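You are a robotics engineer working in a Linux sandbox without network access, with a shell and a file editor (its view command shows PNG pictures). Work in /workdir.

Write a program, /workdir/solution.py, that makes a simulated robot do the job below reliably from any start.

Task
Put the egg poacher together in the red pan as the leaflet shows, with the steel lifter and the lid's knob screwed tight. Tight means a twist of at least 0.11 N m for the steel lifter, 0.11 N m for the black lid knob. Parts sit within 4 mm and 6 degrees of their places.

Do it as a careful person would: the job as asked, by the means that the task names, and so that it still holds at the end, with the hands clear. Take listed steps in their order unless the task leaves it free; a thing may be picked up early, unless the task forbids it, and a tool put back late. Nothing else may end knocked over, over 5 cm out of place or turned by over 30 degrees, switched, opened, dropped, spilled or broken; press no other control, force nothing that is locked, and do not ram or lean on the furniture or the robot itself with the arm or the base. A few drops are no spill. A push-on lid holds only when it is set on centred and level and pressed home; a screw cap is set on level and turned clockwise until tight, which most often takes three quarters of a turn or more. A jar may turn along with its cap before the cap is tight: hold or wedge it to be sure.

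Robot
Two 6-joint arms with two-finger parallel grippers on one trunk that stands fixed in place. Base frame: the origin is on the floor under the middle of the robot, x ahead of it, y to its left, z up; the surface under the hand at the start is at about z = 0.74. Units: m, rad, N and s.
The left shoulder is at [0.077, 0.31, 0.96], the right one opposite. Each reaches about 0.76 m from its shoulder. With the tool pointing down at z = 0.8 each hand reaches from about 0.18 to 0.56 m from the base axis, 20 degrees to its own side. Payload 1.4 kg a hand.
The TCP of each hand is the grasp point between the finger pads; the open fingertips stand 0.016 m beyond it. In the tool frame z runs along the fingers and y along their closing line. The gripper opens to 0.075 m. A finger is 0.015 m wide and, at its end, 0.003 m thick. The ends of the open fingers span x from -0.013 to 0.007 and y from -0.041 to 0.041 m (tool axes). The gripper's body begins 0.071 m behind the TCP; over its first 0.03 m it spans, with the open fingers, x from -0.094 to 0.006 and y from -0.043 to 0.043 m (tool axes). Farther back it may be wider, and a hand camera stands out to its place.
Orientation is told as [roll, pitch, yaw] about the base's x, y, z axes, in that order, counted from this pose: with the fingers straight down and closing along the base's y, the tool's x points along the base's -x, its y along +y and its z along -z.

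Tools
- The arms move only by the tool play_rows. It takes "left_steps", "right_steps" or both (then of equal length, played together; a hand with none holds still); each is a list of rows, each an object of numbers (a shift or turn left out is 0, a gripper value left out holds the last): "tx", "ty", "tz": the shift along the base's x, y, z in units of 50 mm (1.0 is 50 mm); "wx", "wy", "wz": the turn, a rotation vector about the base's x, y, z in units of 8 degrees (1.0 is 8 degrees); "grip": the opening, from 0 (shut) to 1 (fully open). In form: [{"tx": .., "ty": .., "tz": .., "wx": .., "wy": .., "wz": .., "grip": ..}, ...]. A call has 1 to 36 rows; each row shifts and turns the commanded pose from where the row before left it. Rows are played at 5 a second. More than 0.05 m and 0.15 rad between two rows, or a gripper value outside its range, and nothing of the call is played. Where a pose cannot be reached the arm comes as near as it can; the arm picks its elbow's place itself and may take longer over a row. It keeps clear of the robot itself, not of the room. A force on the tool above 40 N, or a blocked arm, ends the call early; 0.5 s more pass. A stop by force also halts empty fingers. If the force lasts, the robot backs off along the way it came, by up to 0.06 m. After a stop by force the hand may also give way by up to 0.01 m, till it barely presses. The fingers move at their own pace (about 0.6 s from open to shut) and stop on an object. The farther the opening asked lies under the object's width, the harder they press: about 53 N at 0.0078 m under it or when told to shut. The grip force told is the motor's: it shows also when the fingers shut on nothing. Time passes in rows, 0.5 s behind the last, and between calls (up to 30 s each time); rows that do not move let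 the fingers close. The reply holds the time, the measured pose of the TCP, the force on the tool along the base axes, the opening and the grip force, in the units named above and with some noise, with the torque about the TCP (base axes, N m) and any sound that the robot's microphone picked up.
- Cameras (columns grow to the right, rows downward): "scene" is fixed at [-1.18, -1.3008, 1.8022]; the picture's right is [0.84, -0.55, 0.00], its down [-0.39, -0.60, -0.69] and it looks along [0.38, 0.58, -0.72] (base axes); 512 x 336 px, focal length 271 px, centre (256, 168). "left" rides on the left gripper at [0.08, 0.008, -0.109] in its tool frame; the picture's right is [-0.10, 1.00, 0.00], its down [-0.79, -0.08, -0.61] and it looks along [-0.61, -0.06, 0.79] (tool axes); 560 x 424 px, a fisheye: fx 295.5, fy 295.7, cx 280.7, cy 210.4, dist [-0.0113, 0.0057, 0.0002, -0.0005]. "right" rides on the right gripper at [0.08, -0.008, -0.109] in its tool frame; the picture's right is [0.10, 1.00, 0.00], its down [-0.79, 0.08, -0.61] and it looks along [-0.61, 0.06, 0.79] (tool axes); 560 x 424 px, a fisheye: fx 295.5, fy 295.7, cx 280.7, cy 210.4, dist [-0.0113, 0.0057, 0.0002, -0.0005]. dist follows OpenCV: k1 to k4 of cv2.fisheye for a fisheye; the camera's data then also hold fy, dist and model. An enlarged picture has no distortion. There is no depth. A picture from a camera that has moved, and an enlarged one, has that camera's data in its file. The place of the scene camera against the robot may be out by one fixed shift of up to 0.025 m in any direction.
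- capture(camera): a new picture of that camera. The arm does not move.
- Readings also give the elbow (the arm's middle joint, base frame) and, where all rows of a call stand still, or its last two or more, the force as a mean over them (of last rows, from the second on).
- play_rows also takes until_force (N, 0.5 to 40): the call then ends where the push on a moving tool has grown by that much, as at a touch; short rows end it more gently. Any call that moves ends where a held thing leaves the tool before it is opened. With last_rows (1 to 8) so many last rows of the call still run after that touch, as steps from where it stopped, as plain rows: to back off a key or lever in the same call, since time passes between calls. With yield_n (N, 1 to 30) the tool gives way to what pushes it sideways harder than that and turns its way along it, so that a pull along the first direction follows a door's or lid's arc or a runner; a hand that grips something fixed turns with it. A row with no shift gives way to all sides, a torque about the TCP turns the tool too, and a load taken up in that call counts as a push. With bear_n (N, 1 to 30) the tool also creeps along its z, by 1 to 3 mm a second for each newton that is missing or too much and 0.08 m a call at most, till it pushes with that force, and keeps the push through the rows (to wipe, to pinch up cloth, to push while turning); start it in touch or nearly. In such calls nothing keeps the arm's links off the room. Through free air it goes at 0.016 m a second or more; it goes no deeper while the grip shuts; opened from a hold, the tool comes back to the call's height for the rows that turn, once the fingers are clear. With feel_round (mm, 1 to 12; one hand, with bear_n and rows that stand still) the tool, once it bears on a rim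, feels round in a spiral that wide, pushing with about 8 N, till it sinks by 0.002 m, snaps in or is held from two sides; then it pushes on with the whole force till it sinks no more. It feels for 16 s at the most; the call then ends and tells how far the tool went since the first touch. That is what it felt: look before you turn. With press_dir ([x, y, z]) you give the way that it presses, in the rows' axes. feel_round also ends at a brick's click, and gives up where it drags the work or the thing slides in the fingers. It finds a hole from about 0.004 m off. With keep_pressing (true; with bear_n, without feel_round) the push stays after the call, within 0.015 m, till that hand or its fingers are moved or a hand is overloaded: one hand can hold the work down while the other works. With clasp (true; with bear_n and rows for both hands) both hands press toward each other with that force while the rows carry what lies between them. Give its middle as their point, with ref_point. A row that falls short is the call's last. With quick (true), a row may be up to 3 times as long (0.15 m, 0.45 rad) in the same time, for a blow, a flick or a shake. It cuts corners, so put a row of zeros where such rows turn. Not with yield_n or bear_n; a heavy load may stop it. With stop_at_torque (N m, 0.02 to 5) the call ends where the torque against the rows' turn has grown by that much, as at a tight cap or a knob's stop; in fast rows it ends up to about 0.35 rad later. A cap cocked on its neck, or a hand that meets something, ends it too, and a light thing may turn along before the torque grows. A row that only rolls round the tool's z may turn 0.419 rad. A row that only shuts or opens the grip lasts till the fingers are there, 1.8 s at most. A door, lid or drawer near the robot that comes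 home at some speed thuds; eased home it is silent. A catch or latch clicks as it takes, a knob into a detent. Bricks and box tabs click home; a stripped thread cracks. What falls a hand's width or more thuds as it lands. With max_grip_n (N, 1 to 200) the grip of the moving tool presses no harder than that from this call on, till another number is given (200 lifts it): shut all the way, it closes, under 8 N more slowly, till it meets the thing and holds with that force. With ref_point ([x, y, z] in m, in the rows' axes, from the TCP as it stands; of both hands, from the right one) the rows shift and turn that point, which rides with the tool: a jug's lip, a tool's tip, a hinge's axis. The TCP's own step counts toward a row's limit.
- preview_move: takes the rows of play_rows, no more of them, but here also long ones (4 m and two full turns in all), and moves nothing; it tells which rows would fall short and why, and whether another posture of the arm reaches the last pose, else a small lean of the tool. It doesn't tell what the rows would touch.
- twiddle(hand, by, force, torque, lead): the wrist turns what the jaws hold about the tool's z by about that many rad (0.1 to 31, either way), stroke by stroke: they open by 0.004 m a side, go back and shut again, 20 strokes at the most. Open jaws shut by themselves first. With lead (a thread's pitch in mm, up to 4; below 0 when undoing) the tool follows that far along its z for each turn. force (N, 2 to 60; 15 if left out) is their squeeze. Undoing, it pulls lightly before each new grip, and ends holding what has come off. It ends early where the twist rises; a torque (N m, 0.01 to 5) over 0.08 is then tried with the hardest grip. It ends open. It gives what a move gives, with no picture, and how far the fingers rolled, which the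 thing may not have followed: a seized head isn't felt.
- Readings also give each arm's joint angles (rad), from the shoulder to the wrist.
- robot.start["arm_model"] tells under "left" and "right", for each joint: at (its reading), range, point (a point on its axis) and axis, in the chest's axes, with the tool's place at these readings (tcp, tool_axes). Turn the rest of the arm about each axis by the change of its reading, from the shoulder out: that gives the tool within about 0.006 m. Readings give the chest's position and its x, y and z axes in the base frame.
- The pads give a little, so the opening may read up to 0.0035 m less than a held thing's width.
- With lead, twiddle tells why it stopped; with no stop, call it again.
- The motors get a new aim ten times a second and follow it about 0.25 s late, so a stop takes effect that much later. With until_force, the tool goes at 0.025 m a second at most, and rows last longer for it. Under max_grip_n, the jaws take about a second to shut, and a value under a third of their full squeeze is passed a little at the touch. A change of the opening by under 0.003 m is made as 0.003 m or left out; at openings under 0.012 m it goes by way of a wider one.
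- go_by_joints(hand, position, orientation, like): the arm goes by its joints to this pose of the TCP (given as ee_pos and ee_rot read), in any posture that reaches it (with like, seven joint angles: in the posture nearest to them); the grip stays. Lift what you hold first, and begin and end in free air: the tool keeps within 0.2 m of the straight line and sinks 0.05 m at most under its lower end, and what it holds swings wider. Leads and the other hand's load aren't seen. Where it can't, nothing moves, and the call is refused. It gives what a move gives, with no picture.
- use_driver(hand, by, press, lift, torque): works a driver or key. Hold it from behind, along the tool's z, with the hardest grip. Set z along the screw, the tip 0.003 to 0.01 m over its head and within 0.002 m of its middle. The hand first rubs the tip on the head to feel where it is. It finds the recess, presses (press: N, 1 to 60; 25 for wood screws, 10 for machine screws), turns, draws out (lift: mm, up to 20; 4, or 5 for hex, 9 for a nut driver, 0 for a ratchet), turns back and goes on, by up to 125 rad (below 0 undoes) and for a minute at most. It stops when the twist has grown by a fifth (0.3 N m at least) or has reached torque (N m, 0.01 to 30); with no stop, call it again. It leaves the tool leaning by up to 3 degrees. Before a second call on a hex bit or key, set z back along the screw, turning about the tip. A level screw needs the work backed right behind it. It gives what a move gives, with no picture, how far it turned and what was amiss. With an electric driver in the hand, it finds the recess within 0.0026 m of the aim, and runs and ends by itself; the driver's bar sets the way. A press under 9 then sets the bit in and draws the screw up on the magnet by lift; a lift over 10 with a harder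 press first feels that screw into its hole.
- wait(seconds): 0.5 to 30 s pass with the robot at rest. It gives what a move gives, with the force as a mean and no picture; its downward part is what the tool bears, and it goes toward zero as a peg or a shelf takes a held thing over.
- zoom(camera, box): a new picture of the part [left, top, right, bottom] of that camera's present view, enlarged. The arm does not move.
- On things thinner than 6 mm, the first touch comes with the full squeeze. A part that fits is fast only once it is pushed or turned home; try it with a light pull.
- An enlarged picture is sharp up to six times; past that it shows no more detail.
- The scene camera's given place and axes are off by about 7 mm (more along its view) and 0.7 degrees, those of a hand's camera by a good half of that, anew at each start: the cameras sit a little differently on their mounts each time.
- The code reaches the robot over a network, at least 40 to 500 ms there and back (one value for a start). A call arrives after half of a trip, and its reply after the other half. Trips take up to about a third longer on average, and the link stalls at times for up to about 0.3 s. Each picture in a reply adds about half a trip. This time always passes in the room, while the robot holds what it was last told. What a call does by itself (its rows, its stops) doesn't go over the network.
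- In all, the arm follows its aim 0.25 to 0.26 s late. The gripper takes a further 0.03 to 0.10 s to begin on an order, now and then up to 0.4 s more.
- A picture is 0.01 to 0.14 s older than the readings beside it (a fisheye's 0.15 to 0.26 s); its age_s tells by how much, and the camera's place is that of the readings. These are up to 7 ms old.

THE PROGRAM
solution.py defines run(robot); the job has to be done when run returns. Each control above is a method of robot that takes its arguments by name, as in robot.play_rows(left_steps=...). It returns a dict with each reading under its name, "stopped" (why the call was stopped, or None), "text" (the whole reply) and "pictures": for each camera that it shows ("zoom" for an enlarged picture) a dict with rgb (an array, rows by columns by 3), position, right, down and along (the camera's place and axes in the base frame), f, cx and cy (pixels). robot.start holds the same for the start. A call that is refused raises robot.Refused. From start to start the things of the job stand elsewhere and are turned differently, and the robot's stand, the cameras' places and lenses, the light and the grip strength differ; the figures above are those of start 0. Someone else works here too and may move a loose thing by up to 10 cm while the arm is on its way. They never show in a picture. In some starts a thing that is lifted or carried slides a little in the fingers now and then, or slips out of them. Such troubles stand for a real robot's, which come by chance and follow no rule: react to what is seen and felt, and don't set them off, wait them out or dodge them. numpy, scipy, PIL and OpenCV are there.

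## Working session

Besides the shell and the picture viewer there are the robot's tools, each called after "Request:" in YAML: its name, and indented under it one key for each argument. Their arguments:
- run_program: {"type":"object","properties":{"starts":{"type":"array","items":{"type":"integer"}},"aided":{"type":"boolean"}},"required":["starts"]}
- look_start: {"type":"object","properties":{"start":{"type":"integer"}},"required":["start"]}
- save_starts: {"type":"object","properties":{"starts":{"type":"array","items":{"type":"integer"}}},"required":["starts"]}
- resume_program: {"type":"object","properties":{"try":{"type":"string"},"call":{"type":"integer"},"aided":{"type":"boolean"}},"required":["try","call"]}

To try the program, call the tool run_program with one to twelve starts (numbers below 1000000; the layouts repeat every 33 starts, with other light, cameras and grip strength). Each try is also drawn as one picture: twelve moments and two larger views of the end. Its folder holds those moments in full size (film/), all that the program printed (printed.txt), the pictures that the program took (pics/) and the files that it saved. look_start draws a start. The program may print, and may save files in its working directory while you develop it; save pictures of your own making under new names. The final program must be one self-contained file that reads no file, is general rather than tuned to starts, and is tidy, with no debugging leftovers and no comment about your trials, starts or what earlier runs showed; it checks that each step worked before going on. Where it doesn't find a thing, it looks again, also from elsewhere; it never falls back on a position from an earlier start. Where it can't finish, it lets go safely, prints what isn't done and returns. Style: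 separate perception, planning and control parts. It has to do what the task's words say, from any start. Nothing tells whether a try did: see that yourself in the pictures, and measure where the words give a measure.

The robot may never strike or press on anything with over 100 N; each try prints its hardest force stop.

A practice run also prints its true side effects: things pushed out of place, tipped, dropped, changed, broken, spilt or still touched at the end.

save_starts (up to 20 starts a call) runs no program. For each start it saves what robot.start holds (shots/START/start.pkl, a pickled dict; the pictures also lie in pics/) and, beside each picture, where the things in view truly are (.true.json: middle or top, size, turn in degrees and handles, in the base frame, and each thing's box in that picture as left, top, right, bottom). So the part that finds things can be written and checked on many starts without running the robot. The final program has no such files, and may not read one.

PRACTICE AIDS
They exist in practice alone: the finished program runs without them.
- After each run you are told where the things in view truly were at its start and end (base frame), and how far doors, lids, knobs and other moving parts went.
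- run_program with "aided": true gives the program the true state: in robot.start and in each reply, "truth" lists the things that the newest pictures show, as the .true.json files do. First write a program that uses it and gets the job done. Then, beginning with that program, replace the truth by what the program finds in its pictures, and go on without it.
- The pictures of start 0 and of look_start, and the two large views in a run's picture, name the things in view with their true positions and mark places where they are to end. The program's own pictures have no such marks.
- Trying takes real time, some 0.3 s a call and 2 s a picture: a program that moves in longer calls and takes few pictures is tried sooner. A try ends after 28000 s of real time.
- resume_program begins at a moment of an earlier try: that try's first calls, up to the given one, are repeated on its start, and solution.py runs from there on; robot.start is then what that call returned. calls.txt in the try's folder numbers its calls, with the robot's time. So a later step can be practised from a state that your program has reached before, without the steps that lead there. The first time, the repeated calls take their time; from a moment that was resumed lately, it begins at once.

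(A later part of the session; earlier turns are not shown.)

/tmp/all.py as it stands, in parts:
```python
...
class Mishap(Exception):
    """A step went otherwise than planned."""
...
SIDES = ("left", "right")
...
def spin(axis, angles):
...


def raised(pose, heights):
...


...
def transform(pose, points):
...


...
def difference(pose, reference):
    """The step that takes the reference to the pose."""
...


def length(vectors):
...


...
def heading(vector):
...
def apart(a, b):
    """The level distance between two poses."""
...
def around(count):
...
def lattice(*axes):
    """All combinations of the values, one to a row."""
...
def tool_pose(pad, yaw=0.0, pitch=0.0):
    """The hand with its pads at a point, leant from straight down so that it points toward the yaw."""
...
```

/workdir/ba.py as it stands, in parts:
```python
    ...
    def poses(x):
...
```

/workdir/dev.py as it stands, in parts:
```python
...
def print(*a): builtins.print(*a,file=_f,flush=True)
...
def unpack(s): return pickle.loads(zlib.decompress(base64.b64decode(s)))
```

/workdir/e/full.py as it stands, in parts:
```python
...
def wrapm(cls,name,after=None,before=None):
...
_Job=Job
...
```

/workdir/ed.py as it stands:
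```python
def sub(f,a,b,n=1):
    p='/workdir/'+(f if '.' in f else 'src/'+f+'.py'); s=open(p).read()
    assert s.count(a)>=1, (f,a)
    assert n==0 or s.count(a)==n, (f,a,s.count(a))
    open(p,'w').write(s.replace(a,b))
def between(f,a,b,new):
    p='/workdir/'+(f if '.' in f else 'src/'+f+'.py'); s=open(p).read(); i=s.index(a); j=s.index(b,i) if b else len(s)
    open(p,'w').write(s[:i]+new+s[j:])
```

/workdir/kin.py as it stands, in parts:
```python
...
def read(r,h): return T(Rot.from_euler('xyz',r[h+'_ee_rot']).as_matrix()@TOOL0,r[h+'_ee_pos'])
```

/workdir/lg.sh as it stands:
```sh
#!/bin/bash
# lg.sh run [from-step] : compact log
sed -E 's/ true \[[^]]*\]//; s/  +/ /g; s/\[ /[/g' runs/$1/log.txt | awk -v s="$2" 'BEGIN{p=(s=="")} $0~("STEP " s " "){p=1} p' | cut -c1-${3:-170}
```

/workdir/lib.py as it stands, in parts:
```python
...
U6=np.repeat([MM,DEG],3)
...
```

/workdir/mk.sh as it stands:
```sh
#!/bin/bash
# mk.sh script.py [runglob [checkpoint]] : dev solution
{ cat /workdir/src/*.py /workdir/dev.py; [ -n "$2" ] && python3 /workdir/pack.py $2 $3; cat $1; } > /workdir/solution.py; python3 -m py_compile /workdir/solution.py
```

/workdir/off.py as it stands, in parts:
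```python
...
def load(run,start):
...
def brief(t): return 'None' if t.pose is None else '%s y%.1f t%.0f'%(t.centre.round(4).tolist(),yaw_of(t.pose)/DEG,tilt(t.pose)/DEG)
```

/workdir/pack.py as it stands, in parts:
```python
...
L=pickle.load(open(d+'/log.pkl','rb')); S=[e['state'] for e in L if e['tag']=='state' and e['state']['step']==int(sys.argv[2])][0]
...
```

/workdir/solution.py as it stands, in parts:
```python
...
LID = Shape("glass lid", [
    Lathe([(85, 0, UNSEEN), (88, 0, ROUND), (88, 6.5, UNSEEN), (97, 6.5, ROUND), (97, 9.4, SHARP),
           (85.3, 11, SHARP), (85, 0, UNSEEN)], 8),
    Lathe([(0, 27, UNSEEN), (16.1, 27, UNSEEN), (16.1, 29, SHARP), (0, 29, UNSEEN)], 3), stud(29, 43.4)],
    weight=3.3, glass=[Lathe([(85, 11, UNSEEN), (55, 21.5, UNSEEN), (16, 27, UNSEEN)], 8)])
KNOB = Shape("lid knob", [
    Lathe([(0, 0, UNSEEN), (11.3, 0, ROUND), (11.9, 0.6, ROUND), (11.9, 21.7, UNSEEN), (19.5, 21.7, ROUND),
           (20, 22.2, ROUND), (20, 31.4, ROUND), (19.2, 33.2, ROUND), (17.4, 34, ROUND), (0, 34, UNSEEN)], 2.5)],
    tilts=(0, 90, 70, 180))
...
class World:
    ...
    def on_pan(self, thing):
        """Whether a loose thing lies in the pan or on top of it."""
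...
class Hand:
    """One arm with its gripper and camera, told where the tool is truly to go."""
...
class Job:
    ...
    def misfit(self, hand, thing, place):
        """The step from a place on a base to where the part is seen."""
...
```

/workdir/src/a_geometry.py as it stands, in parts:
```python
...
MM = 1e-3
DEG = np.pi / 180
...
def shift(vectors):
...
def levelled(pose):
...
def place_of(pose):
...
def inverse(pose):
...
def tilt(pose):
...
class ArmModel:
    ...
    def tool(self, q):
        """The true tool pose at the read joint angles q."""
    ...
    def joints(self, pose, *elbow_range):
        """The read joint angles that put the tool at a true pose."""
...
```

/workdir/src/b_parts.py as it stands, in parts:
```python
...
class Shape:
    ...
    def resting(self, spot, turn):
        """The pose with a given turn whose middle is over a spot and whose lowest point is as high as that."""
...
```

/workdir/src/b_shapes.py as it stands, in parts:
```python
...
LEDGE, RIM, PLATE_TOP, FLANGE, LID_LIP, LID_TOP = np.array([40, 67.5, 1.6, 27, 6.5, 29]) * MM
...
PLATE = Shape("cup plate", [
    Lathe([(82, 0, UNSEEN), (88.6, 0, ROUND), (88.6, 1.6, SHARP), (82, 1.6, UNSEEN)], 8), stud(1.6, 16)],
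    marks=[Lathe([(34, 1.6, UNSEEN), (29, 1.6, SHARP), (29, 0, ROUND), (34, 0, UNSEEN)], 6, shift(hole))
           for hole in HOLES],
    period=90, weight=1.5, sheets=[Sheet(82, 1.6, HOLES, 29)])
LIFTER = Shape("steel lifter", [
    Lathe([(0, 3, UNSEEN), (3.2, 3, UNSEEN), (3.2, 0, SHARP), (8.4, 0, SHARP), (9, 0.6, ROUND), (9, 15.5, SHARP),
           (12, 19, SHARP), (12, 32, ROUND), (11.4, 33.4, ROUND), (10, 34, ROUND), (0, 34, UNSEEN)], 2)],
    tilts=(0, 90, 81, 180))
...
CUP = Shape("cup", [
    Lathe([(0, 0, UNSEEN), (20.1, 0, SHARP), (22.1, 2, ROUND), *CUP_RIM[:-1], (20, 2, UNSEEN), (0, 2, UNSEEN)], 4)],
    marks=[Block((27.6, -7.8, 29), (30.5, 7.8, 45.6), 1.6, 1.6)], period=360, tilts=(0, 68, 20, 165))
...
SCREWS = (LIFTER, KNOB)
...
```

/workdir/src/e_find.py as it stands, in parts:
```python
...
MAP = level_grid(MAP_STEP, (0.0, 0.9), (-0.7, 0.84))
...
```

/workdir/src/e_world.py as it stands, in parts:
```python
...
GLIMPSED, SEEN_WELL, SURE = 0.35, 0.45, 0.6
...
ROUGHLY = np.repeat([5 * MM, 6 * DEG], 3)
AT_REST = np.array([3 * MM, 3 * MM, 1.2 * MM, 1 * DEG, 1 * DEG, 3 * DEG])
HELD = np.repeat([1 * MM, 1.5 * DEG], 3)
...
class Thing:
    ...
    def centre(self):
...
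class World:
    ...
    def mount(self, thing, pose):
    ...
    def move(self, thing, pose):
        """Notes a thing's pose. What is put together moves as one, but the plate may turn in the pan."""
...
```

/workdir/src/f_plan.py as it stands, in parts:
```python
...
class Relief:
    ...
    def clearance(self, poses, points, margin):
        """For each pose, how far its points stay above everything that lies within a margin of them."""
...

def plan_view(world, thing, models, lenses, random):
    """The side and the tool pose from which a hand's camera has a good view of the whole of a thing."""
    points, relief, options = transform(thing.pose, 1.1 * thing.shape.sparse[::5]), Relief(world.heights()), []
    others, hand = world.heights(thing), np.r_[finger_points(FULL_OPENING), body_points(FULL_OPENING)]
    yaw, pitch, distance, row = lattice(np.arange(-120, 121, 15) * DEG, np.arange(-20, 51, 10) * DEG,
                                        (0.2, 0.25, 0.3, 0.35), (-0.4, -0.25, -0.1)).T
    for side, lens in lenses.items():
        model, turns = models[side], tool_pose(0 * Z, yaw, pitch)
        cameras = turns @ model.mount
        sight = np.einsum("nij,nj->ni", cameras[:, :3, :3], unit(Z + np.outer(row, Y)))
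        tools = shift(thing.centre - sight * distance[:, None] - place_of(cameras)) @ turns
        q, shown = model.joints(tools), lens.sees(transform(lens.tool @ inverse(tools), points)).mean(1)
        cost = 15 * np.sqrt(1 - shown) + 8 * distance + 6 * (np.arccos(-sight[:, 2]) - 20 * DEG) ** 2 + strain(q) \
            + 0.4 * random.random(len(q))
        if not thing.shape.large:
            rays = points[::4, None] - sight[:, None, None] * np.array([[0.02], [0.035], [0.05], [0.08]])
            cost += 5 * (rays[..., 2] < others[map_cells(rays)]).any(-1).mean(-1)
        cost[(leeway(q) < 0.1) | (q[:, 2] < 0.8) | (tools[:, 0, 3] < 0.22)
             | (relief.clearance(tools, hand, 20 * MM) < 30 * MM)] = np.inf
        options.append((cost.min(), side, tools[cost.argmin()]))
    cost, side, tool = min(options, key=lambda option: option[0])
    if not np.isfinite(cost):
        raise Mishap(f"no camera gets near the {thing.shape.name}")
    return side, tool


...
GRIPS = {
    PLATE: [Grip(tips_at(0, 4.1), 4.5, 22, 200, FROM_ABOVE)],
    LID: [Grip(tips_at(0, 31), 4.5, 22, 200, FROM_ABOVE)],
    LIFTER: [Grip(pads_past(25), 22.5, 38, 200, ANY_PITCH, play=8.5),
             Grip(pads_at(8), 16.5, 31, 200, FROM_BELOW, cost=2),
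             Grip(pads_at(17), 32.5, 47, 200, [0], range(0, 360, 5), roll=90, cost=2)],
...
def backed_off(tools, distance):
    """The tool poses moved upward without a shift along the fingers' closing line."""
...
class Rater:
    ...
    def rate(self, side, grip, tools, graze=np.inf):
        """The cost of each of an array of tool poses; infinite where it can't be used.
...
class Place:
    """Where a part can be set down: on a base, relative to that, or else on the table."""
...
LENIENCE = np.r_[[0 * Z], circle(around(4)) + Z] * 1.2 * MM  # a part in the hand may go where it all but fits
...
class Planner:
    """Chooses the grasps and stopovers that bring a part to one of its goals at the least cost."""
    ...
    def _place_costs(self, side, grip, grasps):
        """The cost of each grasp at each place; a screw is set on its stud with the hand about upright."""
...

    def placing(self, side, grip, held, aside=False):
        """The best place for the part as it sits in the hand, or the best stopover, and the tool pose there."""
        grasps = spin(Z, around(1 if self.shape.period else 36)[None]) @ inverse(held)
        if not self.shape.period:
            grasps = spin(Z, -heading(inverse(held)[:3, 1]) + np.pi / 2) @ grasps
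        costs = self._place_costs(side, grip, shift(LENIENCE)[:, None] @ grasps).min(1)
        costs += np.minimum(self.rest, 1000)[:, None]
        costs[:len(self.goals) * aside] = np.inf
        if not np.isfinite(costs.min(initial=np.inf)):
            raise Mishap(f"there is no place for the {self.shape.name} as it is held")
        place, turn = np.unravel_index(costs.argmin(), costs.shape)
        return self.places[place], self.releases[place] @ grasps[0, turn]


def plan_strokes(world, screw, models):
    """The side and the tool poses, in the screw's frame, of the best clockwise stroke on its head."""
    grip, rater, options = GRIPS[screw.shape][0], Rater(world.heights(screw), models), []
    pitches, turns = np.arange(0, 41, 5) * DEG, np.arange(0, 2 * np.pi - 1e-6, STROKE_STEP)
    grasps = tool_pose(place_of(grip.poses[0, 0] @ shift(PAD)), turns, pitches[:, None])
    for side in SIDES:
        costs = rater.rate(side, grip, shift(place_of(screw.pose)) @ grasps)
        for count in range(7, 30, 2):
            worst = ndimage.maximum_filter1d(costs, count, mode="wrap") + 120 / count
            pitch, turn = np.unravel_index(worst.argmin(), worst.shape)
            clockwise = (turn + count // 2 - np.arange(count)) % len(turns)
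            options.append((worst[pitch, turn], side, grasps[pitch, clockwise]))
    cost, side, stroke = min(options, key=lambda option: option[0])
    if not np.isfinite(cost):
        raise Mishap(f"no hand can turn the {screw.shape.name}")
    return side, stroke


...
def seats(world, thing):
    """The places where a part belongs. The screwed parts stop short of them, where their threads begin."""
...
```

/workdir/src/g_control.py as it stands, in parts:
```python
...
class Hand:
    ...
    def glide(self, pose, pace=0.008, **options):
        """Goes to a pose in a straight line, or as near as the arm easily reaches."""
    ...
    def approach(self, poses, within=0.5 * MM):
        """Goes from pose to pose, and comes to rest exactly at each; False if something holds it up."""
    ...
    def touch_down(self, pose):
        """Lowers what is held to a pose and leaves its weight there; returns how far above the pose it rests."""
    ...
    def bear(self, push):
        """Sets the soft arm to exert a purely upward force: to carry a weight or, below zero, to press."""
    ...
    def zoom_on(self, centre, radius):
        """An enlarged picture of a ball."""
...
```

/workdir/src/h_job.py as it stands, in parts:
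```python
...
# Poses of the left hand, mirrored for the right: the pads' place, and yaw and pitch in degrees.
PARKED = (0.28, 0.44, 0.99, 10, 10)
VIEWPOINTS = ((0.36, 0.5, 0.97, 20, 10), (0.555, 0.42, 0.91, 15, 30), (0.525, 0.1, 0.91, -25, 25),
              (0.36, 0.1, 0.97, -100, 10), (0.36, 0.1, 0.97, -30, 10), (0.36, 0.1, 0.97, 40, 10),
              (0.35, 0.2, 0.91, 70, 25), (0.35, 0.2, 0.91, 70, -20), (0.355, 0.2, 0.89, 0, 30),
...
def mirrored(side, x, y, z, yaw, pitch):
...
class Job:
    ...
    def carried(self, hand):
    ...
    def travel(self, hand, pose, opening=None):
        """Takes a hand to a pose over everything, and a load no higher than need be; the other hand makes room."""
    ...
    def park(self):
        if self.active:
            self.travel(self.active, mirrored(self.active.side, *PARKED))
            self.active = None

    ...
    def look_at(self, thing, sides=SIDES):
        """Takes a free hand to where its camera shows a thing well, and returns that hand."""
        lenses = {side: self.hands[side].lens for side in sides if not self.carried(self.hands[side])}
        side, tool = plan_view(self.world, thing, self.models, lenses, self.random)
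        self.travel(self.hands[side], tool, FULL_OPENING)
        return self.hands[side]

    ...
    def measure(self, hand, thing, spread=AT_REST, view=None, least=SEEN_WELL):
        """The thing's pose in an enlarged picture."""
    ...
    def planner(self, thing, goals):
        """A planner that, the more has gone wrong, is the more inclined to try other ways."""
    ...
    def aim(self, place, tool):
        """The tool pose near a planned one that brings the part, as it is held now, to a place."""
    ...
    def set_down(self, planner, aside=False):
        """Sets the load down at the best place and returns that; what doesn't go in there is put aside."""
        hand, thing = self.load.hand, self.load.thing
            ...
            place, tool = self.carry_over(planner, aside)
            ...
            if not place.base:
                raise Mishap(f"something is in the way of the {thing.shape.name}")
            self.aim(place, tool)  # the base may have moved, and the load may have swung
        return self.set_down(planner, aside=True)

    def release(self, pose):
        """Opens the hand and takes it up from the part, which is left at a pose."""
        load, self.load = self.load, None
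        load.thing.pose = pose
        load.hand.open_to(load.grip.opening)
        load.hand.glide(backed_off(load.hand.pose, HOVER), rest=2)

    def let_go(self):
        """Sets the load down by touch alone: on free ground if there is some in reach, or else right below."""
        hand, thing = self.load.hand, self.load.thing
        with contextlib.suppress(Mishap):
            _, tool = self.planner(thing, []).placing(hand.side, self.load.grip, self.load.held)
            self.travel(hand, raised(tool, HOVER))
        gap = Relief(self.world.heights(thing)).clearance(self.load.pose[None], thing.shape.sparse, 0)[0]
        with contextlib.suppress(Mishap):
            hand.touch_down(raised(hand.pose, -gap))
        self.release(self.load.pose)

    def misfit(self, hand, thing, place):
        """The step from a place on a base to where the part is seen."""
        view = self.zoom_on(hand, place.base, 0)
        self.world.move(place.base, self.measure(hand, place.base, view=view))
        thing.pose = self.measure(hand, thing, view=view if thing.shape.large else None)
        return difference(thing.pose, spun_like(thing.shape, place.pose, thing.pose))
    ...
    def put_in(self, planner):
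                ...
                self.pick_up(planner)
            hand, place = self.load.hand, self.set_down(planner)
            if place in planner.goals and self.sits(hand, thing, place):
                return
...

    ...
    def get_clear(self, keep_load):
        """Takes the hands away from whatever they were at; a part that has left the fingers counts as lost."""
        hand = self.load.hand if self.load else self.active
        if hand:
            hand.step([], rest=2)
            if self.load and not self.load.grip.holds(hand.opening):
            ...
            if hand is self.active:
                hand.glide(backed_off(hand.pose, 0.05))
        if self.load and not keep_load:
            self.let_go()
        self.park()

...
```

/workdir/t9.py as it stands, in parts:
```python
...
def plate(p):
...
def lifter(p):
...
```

```bash
cd /workdir; sed -n 135,227p src/a_geometry.py; cat lib.py; cat > t182.py <<'E'
from off import *
t0=time.time()
W,models,view,names=load('052_start182',182)
print('t',time.time()-t0)
pickle.dump((snap if 0 else [t.pose for t in W.things],{s:(m.given_mount,m.errors) for s,m in models.items()},W.table,W.cloth,W.rack),open('v/w182.pkl','wb'))
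for t in W.things: print(t.shape.name,brief(t))
W.mount(W.plate,levelled(W.pan.pose)@shift(LEDGE*Z))
for n in ('483_zoom','494_zoom'):
    p,s=W.measure(W.plate,view(n,'left',0.0225),AT_REST); W.move(W.plate,p); print(n,'plate',place_of(p).round(4),round(s,2),'tilt',tilt(p)/DEG)
grip=GRIPS[LIFTER][0]
for n in ('478_zoom','482_zoom','493_zoom','522_zoom','554_zoom'):
    v=view(n,'left',0.0225)
    if n=='478_zoom':
        best=None
        for pitch in range(-10,45,5):
            g=grip.poses[(pitch+180)//5,0]; W.lifter.pose=v.tool@inverse(g); p,s=W.measure(W.lifter,v,HELD)
            if best is None or s>best[1]: best=p,s
        held=inverse(v.tool)@best[0]
    W.lifter.pose=v.tool@held; p,s=W.measure(W.lifter,v,HELD); held=inverse(v.tool)@p
    print(n,'lifter',place_of(p).round(4),round(s,2),'tilt %.1f'%(tilt(p)/DEG),'held',(place_of(held)/MM).round(1),'tool',place_of(v.tool).round(4),'q',models['left'].joints(v.tool).round(2))
    if n in('522_zoom','554_zoom'):
        v2=view({'522_zoom':'523_zoom','554_zoom':'555_zoom'}[n],'left',0.0225)
        print('  rest',W.measure(W.plate,v2,AT_REST)[1])
        place,=seats(W,W.lifter)
        for spread in (AT_REST,ROUGHLY):
            g=Thing(PLATE,shift(place_of(p)-place_of(place.pose))@W.plate.pose); pp,s=W.measure(g,v2,spread)
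            print('  hung',place_of(pp).round(4),round(s,2),'tilt %.1f'%(tilt(pp)/DEG),'lifter in plate',(place_of(inverse(pp)@p)/MM).round(1))
E
python3 t182.py
```

```text
TOOL_DOWN = np.diag([-1.0, 1.0, -1.0, 1.0])
ARM_BASE = {"left": np.array([0.06, 0.3, 0.96]), "right": np.array([0.06, -0.3, 0.96])}
SHOULDER, UPPER_ARM, FOREARM, WRIST = 0.02, 0.264, np.array([-0.06, 0, 0.245]), 0.074
TCP_FROM_WRIST = np.array([0.044, 0, 0.1664])
JOINT_LOW = np.array([-2.583, -1.535, 0.45, -1.535, -1.535, -2.059])
JOINT_HIGH = np.array([2.583, 2.059, 2.88, 1.535, 1.535, 2.059])
ELBOW_STRAIGHT = np.arctan2(-FOREARM[0], FOREARM[2])
STIFFNESS = np.array([80, 80, 80, 20, 10, 10])  # of the joints, in N m a radian
FULL_OPENING = 0.075
PAD = np.array([0.3, 0, 11]) * MM  # the middle of the fingers' ends, in the tool frame


def tool_pose(pad, yaw=0.0, pitch=0.0):
    """The hand with its pads at a point, leant from straight down so that it points toward the yaw."""
    return shift(pad) @ spin(Z, yaw) @ spin(-Y, pitch) @ TOOL_DOWN @ shift(-PAD)


def forward(side, q):
    offsets = (ARM_BASE[side], SHOULDER * X, UPPER_ARM * Z, FOREARM, WRIST * Z, 0 * Z)
    pose = np.eye(4)
    for k, (offset, axis) in enumerate(zip(offsets, (Z, Y, Y, Y, X, Z))):
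        pose = pose @ shift(offset) @ spin(axis, q[..., k])
    return pose @ shift(TCP_FROM_WRIST)


def joints_for(side, pose, elbow_range=(ELBOW_STRAIGHT, np.pi + ELBOW_STRAIGHT)):
    """The elbow-up joint angles of a tool pose; the tool falls short rather than leave the elbow's range."""
    wrist = place_of(pose) - pose[..., :3, :3] @ TCP_FROM_WRIST - ARM_BASE[side]
    swing = heading(wrist)
    cos, sin = np.cos(swing)[..., None], np.sin(swing)[..., None]
    ahead = cos * pose[..., 0, :3] + sin * pose[..., 1, :3]
    across = cos * pose[..., 1, :3] - sin * pose[..., 0, :3]
    lean = -np.arcsin(np.clip(across[..., 2], -1, 1))
    pitch = np.arctan2(ahead[..., 2], pose[..., 2, 2]) % (2 * np.pi)
    roll = np.arctan2(across[..., 0], across[..., 1])
    out = length(wrist[..., :2]) - SHOULDER - WRIST * np.sin(pitch)
    rise = wrist[..., 2] - WRIST * np.cos(pitch)
    forearm = length(FOREARM)
    cosine = (out ** 2 + rise ** 2 - UPPER_ARM ** 2 - forearm ** 2) / (2 * UPPER_ARM * forearm)
    bend = np.clip(np.arccos(np.clip(cosine, -1, 1)), *np.subtract(elbow_range, ELBOW_STRAIGHT))
    shoulder = np.arctan2(out, rise) - np.arctan2(forearm * np.sin(bend), UPPER_ARM + forearm * np.cos(bend))
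    elbow = bend + ELBOW_STRAIGHT
    return np.stack([swing, shoulder, elbow, pitch - shoulder - elbow, lean, roll], -1)


def give(side, q, force):
    """How far the soft joints have to be sent past q for the pads to exert a force there."""
    poses = forward(side, q[..., None, :] + np.r_[np.zeros((1, 6)), 1e-6 * np.eye(6)])
    work = place_of(poses @ shift(PAD)) @ force
    return (work[..., 1:] - work[..., :1]) / 1e-6 / STIFFNESS


def leeway(q):
    """How far the joints stand from their nearest limit; below zero, the pose is out of reach."""
    return np.minimum(q - JOINT_LOW, JOINT_HIGH - q).min(-1)


class ArmModel:
    """Relates one arm's readings to where its hand and its camera truly are.

    The errors are six joint offsets, a step of the camera on its mount, and the rise, roll
    and pitch of the arm's base.
    """

    USUAL = np.array([0, 0.7, 0, 0, 0, 0, 0, 0, 0, 0, 0, 0, 0, 0, -0.7]) * DEG
    SPREAD = np.r_[np.array([2, 0.6, 0.7, 2, 2, 2]) * DEG, [5 * MM] * 3, [0.4 * DEG] * 3,
                   1 * MM, 0.15 * DEG, 0.3 * DEG]
    SAG = np.array([0, 0, 0, 0.018, 0, 0])  # how far the wrist droops under the hand held level

    def __init__(self, side, given_mount, errors=USUAL):
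        self.side, self.given_mount, self.errors = side, given_mount, errors
        self.mount = nudged(given_mount, errors[6:12])
        base = shift(ARM_BASE[side])
        self.base = nudged(base, np.r_[0, 0, errors[12:], 0]) @ inverse(base)

    def _bias(self, q):
        return self.errors[:6] + self.SAG * np.sin(q[..., 1:4].sum(-1, keepdims=True))

    def tool(self, q):
        """The true tool pose at the read joint angles q."""
        return self.base @ forward(self.side, q + self._bias(q))

    def joints(self, pose, *elbow_range):
        """The read joint angles that put the tool at a true pose."""
        q = joints_for(self.side, inverse(self.base) @ pose, *elbow_range)
        return q - self._bias(q - self.errors[:6])

    def nearest_joints(self, pose, least_elbow):
        """Joint angles within their ranges that bring the tool near a pose."""
        q = self.joints(pose, (least_elbow, JOINT_HIGH[2] - 0.06))
        return np.clip(q, JOINT_LOW + 0.02, JOINT_HIGH - 0.02)


import glob,pickle,time,sys
exec(compile(''.join(open(f).read() for f in sorted(glob.glob('/workdir/src/*.py'))),'src','exec'))
np.set_printoptions(precision=2,suppress=True,linewidth=170)
_R=np.eye(4);_R[:3,:3]=Rotation.from_matrix(np.array([[0,1,0],[-0.7907,0,-0.6122],[-0.6122,0,0.7907]]).T).as_matrix()
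MOUNT={h:shift((0.0801,s*0.0078,-0.1093))@spin(Z,s*np.radians(5.6))@_R for h,s in (('left',1),('right',-1))}
U6=np.repeat([MM,DEG],3)
def draw(view,items,size=None,crop=None):
    im=np.uint8(np.clip(255*(view.rgb/255)**0.75,0,255))[...,::-1].copy()
    k=2 if crop is None else 4
    im=cv2.resize(im,None,fx=k,fy=k,interpolation=cv2.INTER_CUBIC)
    for shape,pose in items:
        p,t=shape.outline(pose,view.eye); ok=view.sees(p)
        for (u,v),o in zip(view.project(p),ok): cv2.circle(im,(int(((u+.5)*k-.5)*8),int(((v+.5)*k-.5)*8)),20,(255,0,255) if o else (255,128,0),-1,cv2.LINE_AA,3)
    if crop is not None:
        u,v=view.project(np.array(crop[0]))*k; r=crop[1]/length(np.array(crop[0])-view.eye)*view.f*k
        im=cv2.warpAffine(im,np.array([[1,0,r-u],[0,1,r-v]]),(int(2*r),int(2*r)))
    im=im[::-1,::-1]
    if size:
        s=size/max(im.shape[:2]); im=cv2.resize(im,None,fx=s,fy=s,interpolation=cv2.INTER_AREA)
        im=cv2.copyMakeBorder(im,0,size-im.shape[0],0,size-im.shape[1],0)
    return np.ascontiguousarray(im)
def sheet(ims,cols,name='v/a.png'):
    ims=list(ims)
    while len(ims)%cols: ims.append(ims[0]*0)
    cv2.imwrite(name,np.vstack([np.hstack(ims[i:i+cols]) for i in range(0,len(ims),cols)]))
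def label(im,t): cv2.putText(im,t,(3,16),0,.55,(0,255,255),1,cv2.LINE_AA); return im
SH={s.name:s for s in (PAN,PLATE,LIFTER,CUP,LID,KNOB,BOARD)}
def dec(p): return dict(p,rgb=cv2.imdecode(p['rgb'],1)) if p['rgb'].ndim<3 else p
def load(d):
    L=pickle.load(open(d+'/log.pkl','rb'))
    cal=[e for e in L if e['tag']=='cal'][0]
    models={s:ArmModel(s,*cal['models'][s]) for s in SIDES}
    V=[]
    for e in L:
        if e['tag']=='survey':
            v=View(dec(e['pic']),models[e['side']],e['opening']);v.place(models[e['side']],e['pose']);V.append(v)
    for s in SIDES:
        if any(v.side==s for v in V): balance([v for v in V if v.side==s])
    return V,models,L
def true_things(n):
    import json
    o={}
    for cam in ('scene','left','right'):
        for f in glob.glob('/workdir/shots/%d/**/*%s.true.json'%(n%33,cam),recursive=True):
            t=json.load(open(f)); t=t['things'] if isinstance(t,dict) else t
            for x in t: o[(x['name'],tuple(np.round(x.get('centre',[0,0,0]),2)))]=x
    return list(o.values())
def world(d):
    W=World(); P,W.table,W.cloth=pickle.load(open(d+'/world.pkl','rb'))
    for x,p in zip(W.things,P): x.pose=p
    return W
def gauge(W,t):
    a=[];b=[]
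    for x,n in [(W.pan,'red poacher pan'),(W.plate,'cup plate'),(W.lid,'glass lid')]+[(c,'poaching cup') for c in W.cups]:
        c=x.shape.centre(x.pose); y=min(t[n],key=lambda y:length(c-y['centre'])); a.append(y['centre'][:2]); b.append(c[:2])
    M=cv2.estimateAffinePartial2D(np.array(a)*1000,np.array(b)*1000,method=cv2.LMEDS)[0]
    return lambda p:np.r_[M[:,:2]@p[:2]+M[:,2]/1000,p[2]]
def world_at(L,step=0):
    S=[e['state'] for e in L if e['tag']=='state' and e['state']['step']==step][0]; W=World()
    for t,p in zip(W.things,S['poses']): t.pose=p
    W.assembly={W.things[k]:p for k,p in S['asm'].items()}
    W.table,W.cloth,W.rack=(np.unpackbits(m)[:W.table.size].reshape(W.table.shape)>0 for m in S['maps'])
    return W
misfit 0.0007175385980996681
t 84.38433957099915
pan [0.5673, 0.124, 0.7747] y2.4 t0
leaflet [0.8236, 0.1424, 0.8748] y2.8 t0
board [0.528, 0.4358, 0.7439] y0.5 t0
board [0.54, -0.1463, 0.7449] y0.3 t0
cup plate [0.5754, 0.4841, 0.7659] y0.5 t0
glass lid [0.4735, -0.2364, 0.7731] y-0.0 t1
cup [0.5529, -0.0462, 0.7739] y94.6 t1
cup [0.5487, 0.3055, 0.7726] y-136.0 t0
cup [0.3753, -0.0356, 0.7687] y10.2 t24
cup [0.3632, 0.3986, 0.7684] y-1.2 t22
lid knob [0.461, -0.0266, 0.7677] y0.0 t1
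steel lifter [0.4263, 0.513, 0.7493] y-124.6 t66
483_zoom plate [0.57 0.12 0.78] 0.75 tilt 0.43439748442183085
494_zoom plate [0.57 0.12 0.78] 0.72 tilt 0.3017954278209739
478_zoom lifter [0.49 0.3  0.76] 0.72 tilt 2.6 held [11.6  0.8 27.1] tool [0.49 0.3  0.79] q [ 0.01  0.61  1.83  0.33  0.   -0.1 ]
482_zoom lifter [0.57 0.12 0.82] 0.71 tilt 0.5 held [11.6  0.8 27.2] tool [0.57 0.12 0.85] q [-0.32  0.89  1.1   0.74  0.07 -0.03]
493_zoom lifter [0.57 0.12 0.8 ] 0.65 tilt 0.5 held [11.5  0.6 27.4] tool [0.57 0.12 0.83] q [-0.32  0.9   1.13  0.7   0.07 -0.03]
522_zoom lifter [0.57 0.12 0.81] 0.74 tilt 0.4 held [11.6  0.6 27.2] tool [0.57 0.12 0.84] q [-0.32  0.91  1.09  0.75  0.07 -0.03]
  rest 0.17508578
  hung [0.57 0.12 0.8 ] 0.79 tilt 0.5 lifter in plate [-0.7  0.4  8.4]
  hung [0.57 0.12 0.8 ] 0.79 tilt 0.6 lifter in plate [-0.7  0.4  8.4]
554_zoom lifter [0.57 0.13 0.82] 0.7 tilt 0.2 held [11.3  0.3 27.8] tool [0.56 0.13 0.85] q [-0.31  0.88  1.12  0.74  0.05 -0.04]
  rest 0.19916229
  hung [0.57 0.13 0.81] 0.79 tilt 0.0 lifter in plate [-0.1  0.1  7.9]
  hung [0.57 0.13 0.81] 0.8 tilt 0.7 lifter in plate [0.2 0.2 8.2]
```

```bash
cd /workdir; cat > p1.py <<'E'
from ed import *
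# --- planning
between('f_plan','''    def placing(self, side, grip, held, aside=False):''','''

def plan_strokes''','''    def placing(self, side, grip, held, aside=False):
        """The best place for the part as it sits in the hand, or the best stopover, and the tool pose there."""
        grasps = spin(Z, around(1 if self.shape.period else 36)[None]) @ inverse(held)
        if not self.shape.period:
            grasps = spin(Z, -heading(inverse(held)[:3, 1]) + np.pi / 2) @ grasps
        costs = self._place_costs(side, grip, shift(LENIENCE)[:, None] @ grasps).min(1)
        costs += np.minimum(self.rest, [1000 + place.cost for place in self.places])[:, None]
        costs[:len(self.goals) * aside] = np.inf
        if not np.isfinite(costs.min(initial=np.inf)):
            return self._placing_awry(side, grip, held)
        place, turn = np.unravel_index(costs.argmin(), costs.shape)
        return self.places[place], self.releases[place] @ grasps[0, turn]

    def _placing_awry(self, side, grip, held):
        """A stopover for a part that has swung in the fingers: so nearly upright that it can right itself."""
        shape, stops = self.shape, sorted(self.places[len(self.goals):], key=lambda place: place.cost)[:60]
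        spots = [np.r_[shape.centre(stop.pose)[:2], transform(stop.pose, shape.sparse)[:, 2].min()] for stop in stops]
        turns = tool_pose(0 * Z, *lattice(around(18), np.arange(-50, 51, 10) * DEG).T) @ held
        poses = shape.resting(np.reshape(spots, (-1, 1, 3)), shift(-place_of(turns)) @ turns)
        for fall in np.array([0, 8, 16, 30]) * MM:
            tools = raised(poses, fall) @ inverse(held)
            costs = self.rater.rate(side, grip, tools) + 30 * tilt(poses) ** 2 + np.c_[[stop.cost for stop in stops]]
            if np.isfinite(costs).any():
                best = np.unravel_index(costs.argmin(), costs.shape)
                return Place(poses[best], fall=fall), tools[best]
        raise Mishap(f"there is no place for the {shape.name} as it is held")
''')
# --- job
sub('h_job','''PARKED = (0.28, 0.44, 0.99, 10, 10)
''','''PARKED = (0.28, 0.44, 0.99, 10, 10)
WAITING = (0.44, 0.39, 0.91, 10, 15)  # with a load, which stays low over the table
''')
sub('h_job','''            self.travel(self.active, mirrored(self.active.side, *PARKED))
''','''            self.travel(self.active, mirrored(self.active.side, *WAITING if self.carried(self.active) else PARKED))
''')
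sub('h_job','''                raise Mishap(f"something is in the way of the {thing.shape.name}")
            self.aim(place, tool)  # the base may have moved, and the load may have swung
        return self.set_down(planner, aside=True)
''','''                raise Mishap(f"something is in the way of the {thing.shape.name}")
            if self.put_back():
                return place
            self.aim(place, tool)  # the base may have moved, and the load may have swung
        return self.set_down(planner, aside=True)

    def put_back(self):
        """If the load is a screw whose thread has caught and taken its base up, sets both down; True if it did."""
        world, hand, screw = self.world, self.load.hand, self.load.thing
        if screw.shape not in SCREWS or world.pan.pose is None:
            return False
        seat, = seats(world, screw)
        if seat.base not in world.assembly or apart(self.load.pose, seat.pose) > 15 * MM:
            return False
        base, view = seat.base, self.zoom_on(hand, seat.base, 20 * MM)
        hanging = Thing(base.shape, shift(place_of(self.load.pose) - place_of(seat.pose)) @ base.pose)
        pose, score = world.measure(hanging, view, ROUGHLY)
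        rise = place_of(pose) - place_of(base.pose)
        if rise[2] < 8 * MM or score < max(SEEN_WELL, world.measure(base, view, AT_REST)[1]):
            return False
        tool = shift(-rise) @ hand.pose
        hand.bear(base.shape.weight)
        hand.approach(raised(tool, np.linspace(rise[2], 2 * MM, 3)), within=0.35 * MM)
        hand.touch_down(tool)
        self.release(seat.pose)
        return True
''')
sub('h_job','''            hand, place = self.load.hand, self.set_down(planner)
            if place in planner.goals''','''            hand = self.load.hand
            place = nearest if self.put_back() else self.set_down(planner)
            if place in planner.goals''')
sub('h_job','''                hand.glide(backed_off(hand.pose, 0.05))
        if self.load and not keep_load:
''','''                hand.glide(backed_off(hand.pose, 0.03 if self.load else 0.05), rest=2)
        if self.load and not self.put_back() and not keep_load:
''')
E
python3 p1.py; cat pack.py; cat dev.py; grep -n "def views_of" -A14 src/e_find.py; awk 'length>120' src/*.py
```

```text
import pickle,zlib,base64,sys,glob
d=glob.glob('runs/'+sys.argv[1])[0]
L=pickle.load(open(d+'/log.pkl','rb')); S=[e['state'] for e in L if e['tag']=='state' and e['state']['step']==int(sys.argv[2])][0]
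print('STATE=unpack(%r)'%base64.b64encode(zlib.compress(pickle.dumps(S))).decode()); print(d,'call',S['call'],file=sys.stderr)


# ---- dev
import pickle,builtins,time,base64,zlib,traceback
np.set_printoptions(precision=2,suppress=True,linewidth=170)
_f=open("log.txt","w")
def print(*a): builtins.print(*a,file=_f,flush=True)
LOG=[]
def save(): pickle.dump(LOG,open('log.pkl','wb'))
D=np.radians
U6=np.repeat([MM,DEG],3)
def truth(reply):
    t=reply.get('truth',[]); t=t['things'] if isinstance(t,dict) else t
    o={}
    for x in t: o.setdefault(x['name'],[]).append(x)
    return o
def show(h,tag='',pose=None):
    print(tag,'t',h.reply['time'],place_of(h.pose).round(4).tolist(),'' if pose is None else difference(h.pose,pose)/U6,'F',h.reading('ft_force'),'M',h.reading('moment'),h.opening,h.reading('grip_force'),h.reply['stopped'])
def unpack(s): return pickle.loads(zlib.decompress(base64.b64decode(s)))
59:def views_of(shape, pose, views, others, count=5):
60-    """The nearest views that show a thing's middle."""
61-    if len(views) == 1:
62-        return views
63-    centre = shape.centre(pose)[None]
64-    showing = [view for view in views if shape.large and view.sees(transform(pose, shape.sparse)).mean() > 0.4
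65-               or view.sees(centre)[0] and not any(o.shape.hides(o.pose, centre, view.eye)[0] for o in others)]
66-    return sorted(showing, key=lambda view: length(view.eye - centre[0]))[:count]
67-
68-
69-def scan(shape, pose, views, offsets, count=2, spacing=5 * MM):
70-    """The few offsets of a pose at which a thing's outline best runs along the pictures' edges: merits and poses."""
71-    merits, found = np.zeros(len(offsets)), []
72-    for view in views:
73-        points, tangents = (array[::1 + len(array) // 50] for array in shape.outline(pose, view.eye))
```

```bash
cd /workdir; cat > p2.py <<'E'
from ed import *
sub('h_job','''        if self.load and not self.put_back() and not keep_load:
''','''        if self.load:
            self.put_back()
        if self.load and not keep_load:
''')
sub('h_job','''        base, view = seat.base, self.zoom_on(hand, seat.base, 20 * MM)
        hanging = Thing(base.shape, shift(place_of(self.load.pose) - place_of(seat.pose)) @ base.pose)
''','''        base = seat.base
        hanging = Thing(base.shape, shift(place_of(self.load.pose) - place_of(seat.pose)) @ base.pose)
        view = self.zoom_on(hand, hanging, 20 * MM)
''')
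E
python3 p2.py; cat > t181.py <<'E'
from off import *
import base64,zlib
W,models,view,names=load('052_start181',181)
for t in W.things: print(t.shape.name,brief(t))
W.mount(W.plate,levelled(W.pan.pose)@shift(LEDGE*Z))
W.mount(W.lifter,W.plate.pose@shift(PLATE_TOP*Z))
near=lambda xy:min(W.cups,key=lambda c:length(c.centre[:2]-xy))
c1,c2=near([.39,.02]),near([.318,-.114])
W.mount(c1,min((p.pose for p in seats(W,c1)),key=lambda p:length(place_of(p)[:2]-[.487,.233])))
v=view('733_zoom','left',0.015); grip=GRIPS[CUP][0]; best=None
for g in grip.poses[:,0][::2]:
    for g2 in (g,grip.poses[8,1]):
        c2.pose=v.tool@inverse(g2); p,s=W.measure(c2,v,HELD)
        if best is None or s>best[1]: best=p,s
held=inverse(v.tool)@best[0]; print('733',best[1],tilt(best[0])/DEG)
for n in ('736_zoom','737_zoom'):
    v=view(n,'left',0.015); c2.pose=v.tool@held; p,s=W.measure(c2,v,HELD); h0,held=held,inverse(v.tool)@p; c2.pose=p
    print(n,s,'tilt',tilt(p)/DEG,difference(held,h0)/U6)
i=W.things.index
S=dict(models={s:(m.given_mount,m.errors) for s,m in models.items()},poses=[t.pose for t in W.things],asm={i(t):p for t,p in W.assembly.items()},maps=[np.packbits(m) for m in (W.table,W.cloth,W.rack)],active='left',
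  lens={s:{k:v for k,v in pickle.load(open('shots/181/start.pkl','rb'))['pictures'][s].items() if k!='rgb'} for s in SIDES},flags=(True,True,False,[11],1),load=('left',i(c2),0,held),step=5,call=685)
pickle.dump(S,open('v/s181.pkl','wb'))
print('table y',MAP[W.table][:,1].min(),MAP[W.table][:,1].max(),'x',MAP[W.table][:,0].min())
t0=time.time(); P=Planner(W,c2,seats(W,c2),models,np.random.default_rng(0)); t1=time.time()
place,tool=P.placing('left',grip,held); print(t1-t0,time.time()-t1,place in P.places,place_of(place.pose),tilt(place.pose)/DEG,place.fall,models['left'].joints(tool),np.arccos(-tool[2,2])/DEG)
E
python3 t181.py
```

```text
misfit 0.0008142765145713331
pan [0.526, 0.1919, 0.7745] y-0.4 t0
leaflet [0.7414, 0.1555, 0.8754] y0.2 t0
board [0.4805, 0.4757, 0.7443] y-5.1 t0
board [0.4871, -0.1093, 0.7445] y-0.5 t0
cup plate [0.5332, 0.5197, 0.7664] y84.9 t0
glass lid [0.5326, -0.1559, 0.7725] y0.0 t0
cup [0.3915, 0.0178, 0.7727] y61.1 t1
cup [0.3163, -0.1167, 0.7677] y105.4 t18
cup [0.5745, 0.3514, 0.7729] y-15.9 t0
cup [0.2991, 0.3618, 0.7662] y146.4 t20
lid knob [0.6211, 0.0385, 0.7667] y-0.0 t0
steel lifter [0.6684, 0.4727, 0.7495] y-128.4 t78
733 0.8228002 17.383180120317412
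736_zoom 0.6852297 tilt 65.17642572764534 [55.04 -3.99 11.2   1.47 66.02  1.6 ]
737_zoom 0.6729808 tilt 67.87433775209725 [ 2.15 -0.2  -1.19 -0.1   3.23 -0.24]
table y -0.4999999999999998 0.8300000000000014 x 0.28800000000000003
6.331641912460327 0.26096105575561523 False [0.46 0.   0.76] 18.53267216354923 0.0 [-0.6   0.51  2.14 -0.39  0.09  0.07] 50.000000000000014
```

```bash
cd /workdir; python3 - <<'E'
import pickle,zlib,base64
S=pickle.load(open('v/s181.pkl','rb')); a=pickle.load(open('shots/182/start.pkl','rb'))['left_ee_pos']
src=open('e/full.py').read()
src+='''
_S181=%r
_run2=run
def run(robot):
    global STATE,UNTIL
    if robot.start['time']>100:
        STATE=unpack(_S181); UNTIL=7
        return _run2(robot)
    A=length(np.array(robot.start['left_ee_pos'])-%r)<0.003; done=set()
    def once(k):
        if k in done: return False
        done.add(k); print('  INJECT',k); return True
    td=Hand.touch_down
    def touch_down(h,p):
        r=td(h,p); L=JOB[0].load
        if L and L.thing.shape in SCREWS and JOB[0].world.on_pan(L.thing):
            if A and once(('down',L.thing.shape.name)): return 3*MM
            if not A and L.thing.shape is KNOB and once('stop knob'): raise Mishap('injected stop')
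        return r
    Hand.touch_down=touch_down
    st=_Job.sits
    def sits(J,h,t,p):
        if not A and t.shape is LIFTER and once('sits'): J.misfit(h,t,p); return False
        return st(J,h,t,p)
    _Job.sits=sits
    sd=_Job.set_down
    def set_down(J,P,aside=False):
        s=P.shape
        if s is (PLATE if A else LID) and once('wait'): raise Mishap('injected')
        if A and s is CUP and (once('cup1') or once('cup2')): raise Mishap('injected')
        return sd(J,P,aside)
    _Job.set_down=set_down
    _run2(robot)
wrapm(_Job,'put_back',lambda J,r:r and print('  PUT BACK'))
''' % (base64.b64encode(zlib.compress(pickle.dumps(S))).decode(),list(map(float,a)))
open('e/inj.py','w').write(src)
E
cp solution.py solution_051.py; ./mk.sh e/inj.py; sed -n 683,688p runs/052_start181/calls.txt
```

```text
683 1046.8 s capture
684 1046.9 s zoom
685 1049.3 s zoom
686 1050.6 s play_rows
687 1053.1 s play_rows
688 1057.7 s play_rows
```

Request:
resume_program:
  try: "052_start181"
  call: 685
  aided: true

```text
start 181: the program ran to its end; ended at 1124 s after 27 calls; force stops 0; side effects: poach cup4 is still touched; picture: runs/054_start181/film.png
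truly, at the start (base frame, m): red poacher pan middle [0.524, 0.196, 0.774], turned -90.0 degrees; cup plate middle [0.529, 0.523, 0.767], turned -94.0 degrees; poaching cup middle [0.572, 0.356, 0.773], turned -15.0 degrees; poaching cup middle [0.296, 0.364, 0.767], turned 146.0 degrees; poaching cup middle [0.392, 0.021, 0.773], turned 62.0 degrees; poaching cup middle [0.318, -0.114, 0.768], turned 106.0 degrees; glass lid middle [0.535, -0.151, 0.773], turned -90.0 degrees; steel lifter middle [0.666, 0.469, 0.752], turned -20.0 degrees; black lid knob middle [0.621, 0.044, 0.767], turned -139.0 degrees; cream draining board middle [0.489, -0.105, 0.745], turned -90.0 degrees; grey draining board middle [0.477, 0.479, 0.749], turned -94.0 degrees
truly, at the end (base frame, m): red poacher pan middle [0.524, 0.197, 0.774], turned -90.0 degrees; cup plate middle [0.524, 0.197, 0.788], turned -90.0 degrees; poaching cup middle [0.575, 0.354, 0.773], turned -10.0 degrees; poaching cup middle [0.296, 0.364, 0.767], turned 146.0 degrees; poaching cup middle [0.487, 0.233, 0.778], turned 135.0 degrees; poaching cup middle [0.438, 0.391, 0.863], turned -179.0 degrees; glass lid middle [0.535, -0.151, 0.773], turned -90.0 degrees; steel lifter middle [0.524, 0.197, 0.799], turned 169.0 degrees; black lid knob middle [0.621, 0.044, 0.767], turned -139.0 degrees; grey draining board middle [0.477, 0.479, 0.749], turned -94.0 degrees; leaflet middle [0.762, 0.163, 0.873], turned -89.0 degrees; cream draining board middle [0.489, -0.105, 0.745], turned -90.0 degrees
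```

```bash
cd /workdir; r=$(ls runs | tail -1); echo $r; ./lg.sh $r | head -120
```

```text
054_start181
[685 0s] STEP 5 put a cup in m1 cpu 1 mem 114
 refit pan 4 0.68
 refit glass lid 5 0.69
 watch cup 0.48
 refit cup 4 0.3
 refit lid knob 5 0.61
 search cup s0.52 [0.298, 0.359, 0.769] y146 t22 5 cpu 25
 look_at cup right [0.264, 0.21, 0.937] q [1.17 0.62 1.28 0.5 -0.12 -0.12]
 #15 fit cup s0.65 moved [0. 0. -0. -0. 0. 0.] y147.0 t16.5 y146 t17 err [-1.1 -1.2 1.3]
 #16 refind cup s0.65 [0.295, 0.363, 0.768] y147 t17 y146 t17 err [-1.1 -1.2 1.3]
EXC Traceback (most recent call last):
 File "solution.py", line 2649, in take_step
 try: _take(J)
 ~~~~~^^^
 File "solution.py", line 2519, in take_step
 self.to_do()[0][1]()
 ~~~~~~~~~~~~~~~~~~^^
 File "solution.py", line 2416, in fit_cup
 self.put_in(min((self.planner(cup, goals) for cup in in_the_way or cups), key=lambda p: p.grasp()[0]))
 ~~~~~~~~~~~^^^^^^^^^^^^^^^^^^^^^^^^^^^^^^^^^^^^^^^^^^^^^^^^^^^^^^^^^^^^^^^^^^^^^^^^^^^^^^^^^^^^^^^^^^^
 File "solution.py", line 2309, in put_in
 place = nearest if self.put_back() else self.set_down(planner)
 ~~~~~~~~~~~~~^^^^^^^^^
 File "solution.py", line 2171, in set_down
 place, tool = self.carry_over(planner, aside)
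 ~~~~~~~~~~~~~~~^^^^^^^^^^^^^^^^
 File "solution.py", line 2154, in carry_over
 place, planned = planner.placing(hand.side, self.load.grip, self.load.held, aside)
 ~~~~~~~~~~~~~~~^^^^^^^^^^^^^^^^^^^^^^^^^^^^^^^^^^^^^^^^^^^^^^^^^^
 File "solution.py", line 2593, in g
 if after: after(s,r,*a,**k)
 ~~~~~^^^^^^^^^^^^
 File "solution.py", line 2618, in <lambda>
 wrapm(Planner,'placing',lambda P,r,side,grip,held,*a:print(' placing','goal' if r[0] in P.goals else 'stop','fall'*(r[0].fall>0),place_of(r[0].pose).round(3).tolist(),'t
 ~~~~~~^^~~~~~~~~~~~~
TypeError: can't multiply sequence by non-int of type 'numpy.bool'

 LET GO
EXC Traceback (most recent call last):
 File "solution.py", line 2536, in run
 job.work()
 ~~~~~~~~^^
 File "solution.py", line 2526, in work
 self.take_step()
 ~~~~~~~~~~~~~~^^
 File "solution.py", line 2649, in take_step
 try: _take(J)
 ~~~~~^^^
 File "solution.py", line 2519, in take_step
 self.to_do()[0][1]()
 ~~~~~~~~~~~~~~~~~~^^
 File "solution.py", line 2416, in fit_cup
 self.put_in(min((self.planner(cup, goals) for cup in in_the_way or cups), key=lambda p: p.grasp()[0]))
 ~~~~~~~~~~~^^^^^^^^^^^^^^^^^^^^^^^^^^^^^^^^^^^^^^^^^^^^^^^^^^^^^^^^^^^^^^^^^^^^^^^^^^^^^^^^^^^^^^^^^^^
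 File "solution.py", line 2309, in put_in
 place = nearest if self.put_back() else self.set_down(planner)
 ~~~~~~~~~~~~~^^^^^^^^^
 File "solution.py", line 2171, in set_down
 place, tool = self.carry_over(planner, aside)
 ~~~~~~~~~~~~~~~^^^^^^^^^^^^^^^^
 File "solution.py", line 2154, in carry_over
 place, planned = planner.placing(hand.side, self.load.grip, self.load.held, aside)
 ~~~~~~~~~~~~~~~^^^^^^^^^^^^^^^^^^^^^^^^^^^^^^^^^^^^^^^^^^^^^^^^^^
 File "solution.py", line 2593, in g
 if after: after(s,r,*a,**k)
 ~~~~~^^^^^^^^^^^^
 File "solution.py", line 2618, in <lambda>
 wrapm(Planner,'placing',lambda P,r,side,grip,held,*a:print(' placing','goal' if r[0] in P.goals else 'stop','fall'*(r[0].fall>0),place_of(r[0].pose).round(3).tolist(),'t
 ~~~~~~^^~~~~~~~~~~~~
TypeError: can't multiply sequence by non-int of type 'numpy.bool'

During handling of the above exception, another exception occurred:

Traceback (most recent call last):
 File "solution.py", line 2671, in run
 try: _run(Proxy(robot))
 ~~~~^^^^^^^^^^^^^^
 File "solution.py", line 2539, in run
 job.get_clear(keep_load=False)
 ~~~~~~~~~~~~~^^^^^^^^^^^^^^^^^
 File "solution.py", line 2467, in get_clear
 self.let_go()
 ~~~~~~~~~~~^^
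 File "solution.py", line 2592, in g
 r=f(s,*a,**k)
 File "solution.py", line 2219, in let_go
 _, tool = self.planner(thing, []).placing(hand.side, self.load.grip, self.load.held)
 ~~~~~~~~~~~~~~~~~~~~~~~~~~~~~~~^^^^^^^^^^^^^^^^^^^^^^^^^^^^^^^^^^^^^^^^^^^
 File "solution.py", line 2593, in g
 if after: after(s,r,*a,**k)
 ~~~~~^^^^^^^^^^^^
 File "solution.py", line 2618, in <lambda>
 wrapm(Planner,'placing',lambda P,r,side,grip,held,*a:print(' placing','goal' if r[0] in P.goals else 'stop','fall'*(r[0].fall>0),place_of(r[0].pose).round(3).tolist(),'t
 ~~~~~~^^~~~~~~~~~~~~
TypeError: can't multiply sequence by non-int of type 'numpy.bool'

[712 1124s] END cpu 33 mem 314
```

```bash
cd /workdir; cat > p3.py <<'E'
from ed import *
sub('f_plan','''def plan_view(world, thing, models, lenses, random):
    """The side and the tool pose from which a hand's camera has a good view of the whole of a thing."""
''','''def plan_view(world, thing, models, lenses, shunned, random):
    """The side and the tool pose, well away from some shunned poses, with a good view of the whole of a thing."""
''')
sub('f_plan','''             | (relief.clearance(tools, hand, 20 * MM) < 30 * MM)] = np.inf
''','''             | (relief.clearance(tools, hand, 20 * MM) < 30 * MM)] = np.inf
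        for pose in shunned:
            cost[apart(tools, pose) < 0.25] = np.inf
''')
sub('h_job','''        side, tool = plan_view(self.world, thing, self.models, lenses, self.random)
''','''        shunned = [self.load.hand.pose] if self.load else []
        side, tool = plan_view(self.world, thing, self.models, lenses, shunned, self.random)
''')
for f in ('e/full.py','e/inj.py'): sub(f,"'fall'*(r[0].fall>0)","'fall'*int(r[0].fall>0)")
E
python3 p3.py; ./mk.sh e/inj.py; grep -n "plan_view" src/*.py e/full.py
```

```text
src/f_plan.py:72:def plan_view(world, thing, models, lenses, shunned, random):
src/h_job.py:113:        side, tool = plan_view(self.world, thing, self.models, lenses, shunned, self.random)
```

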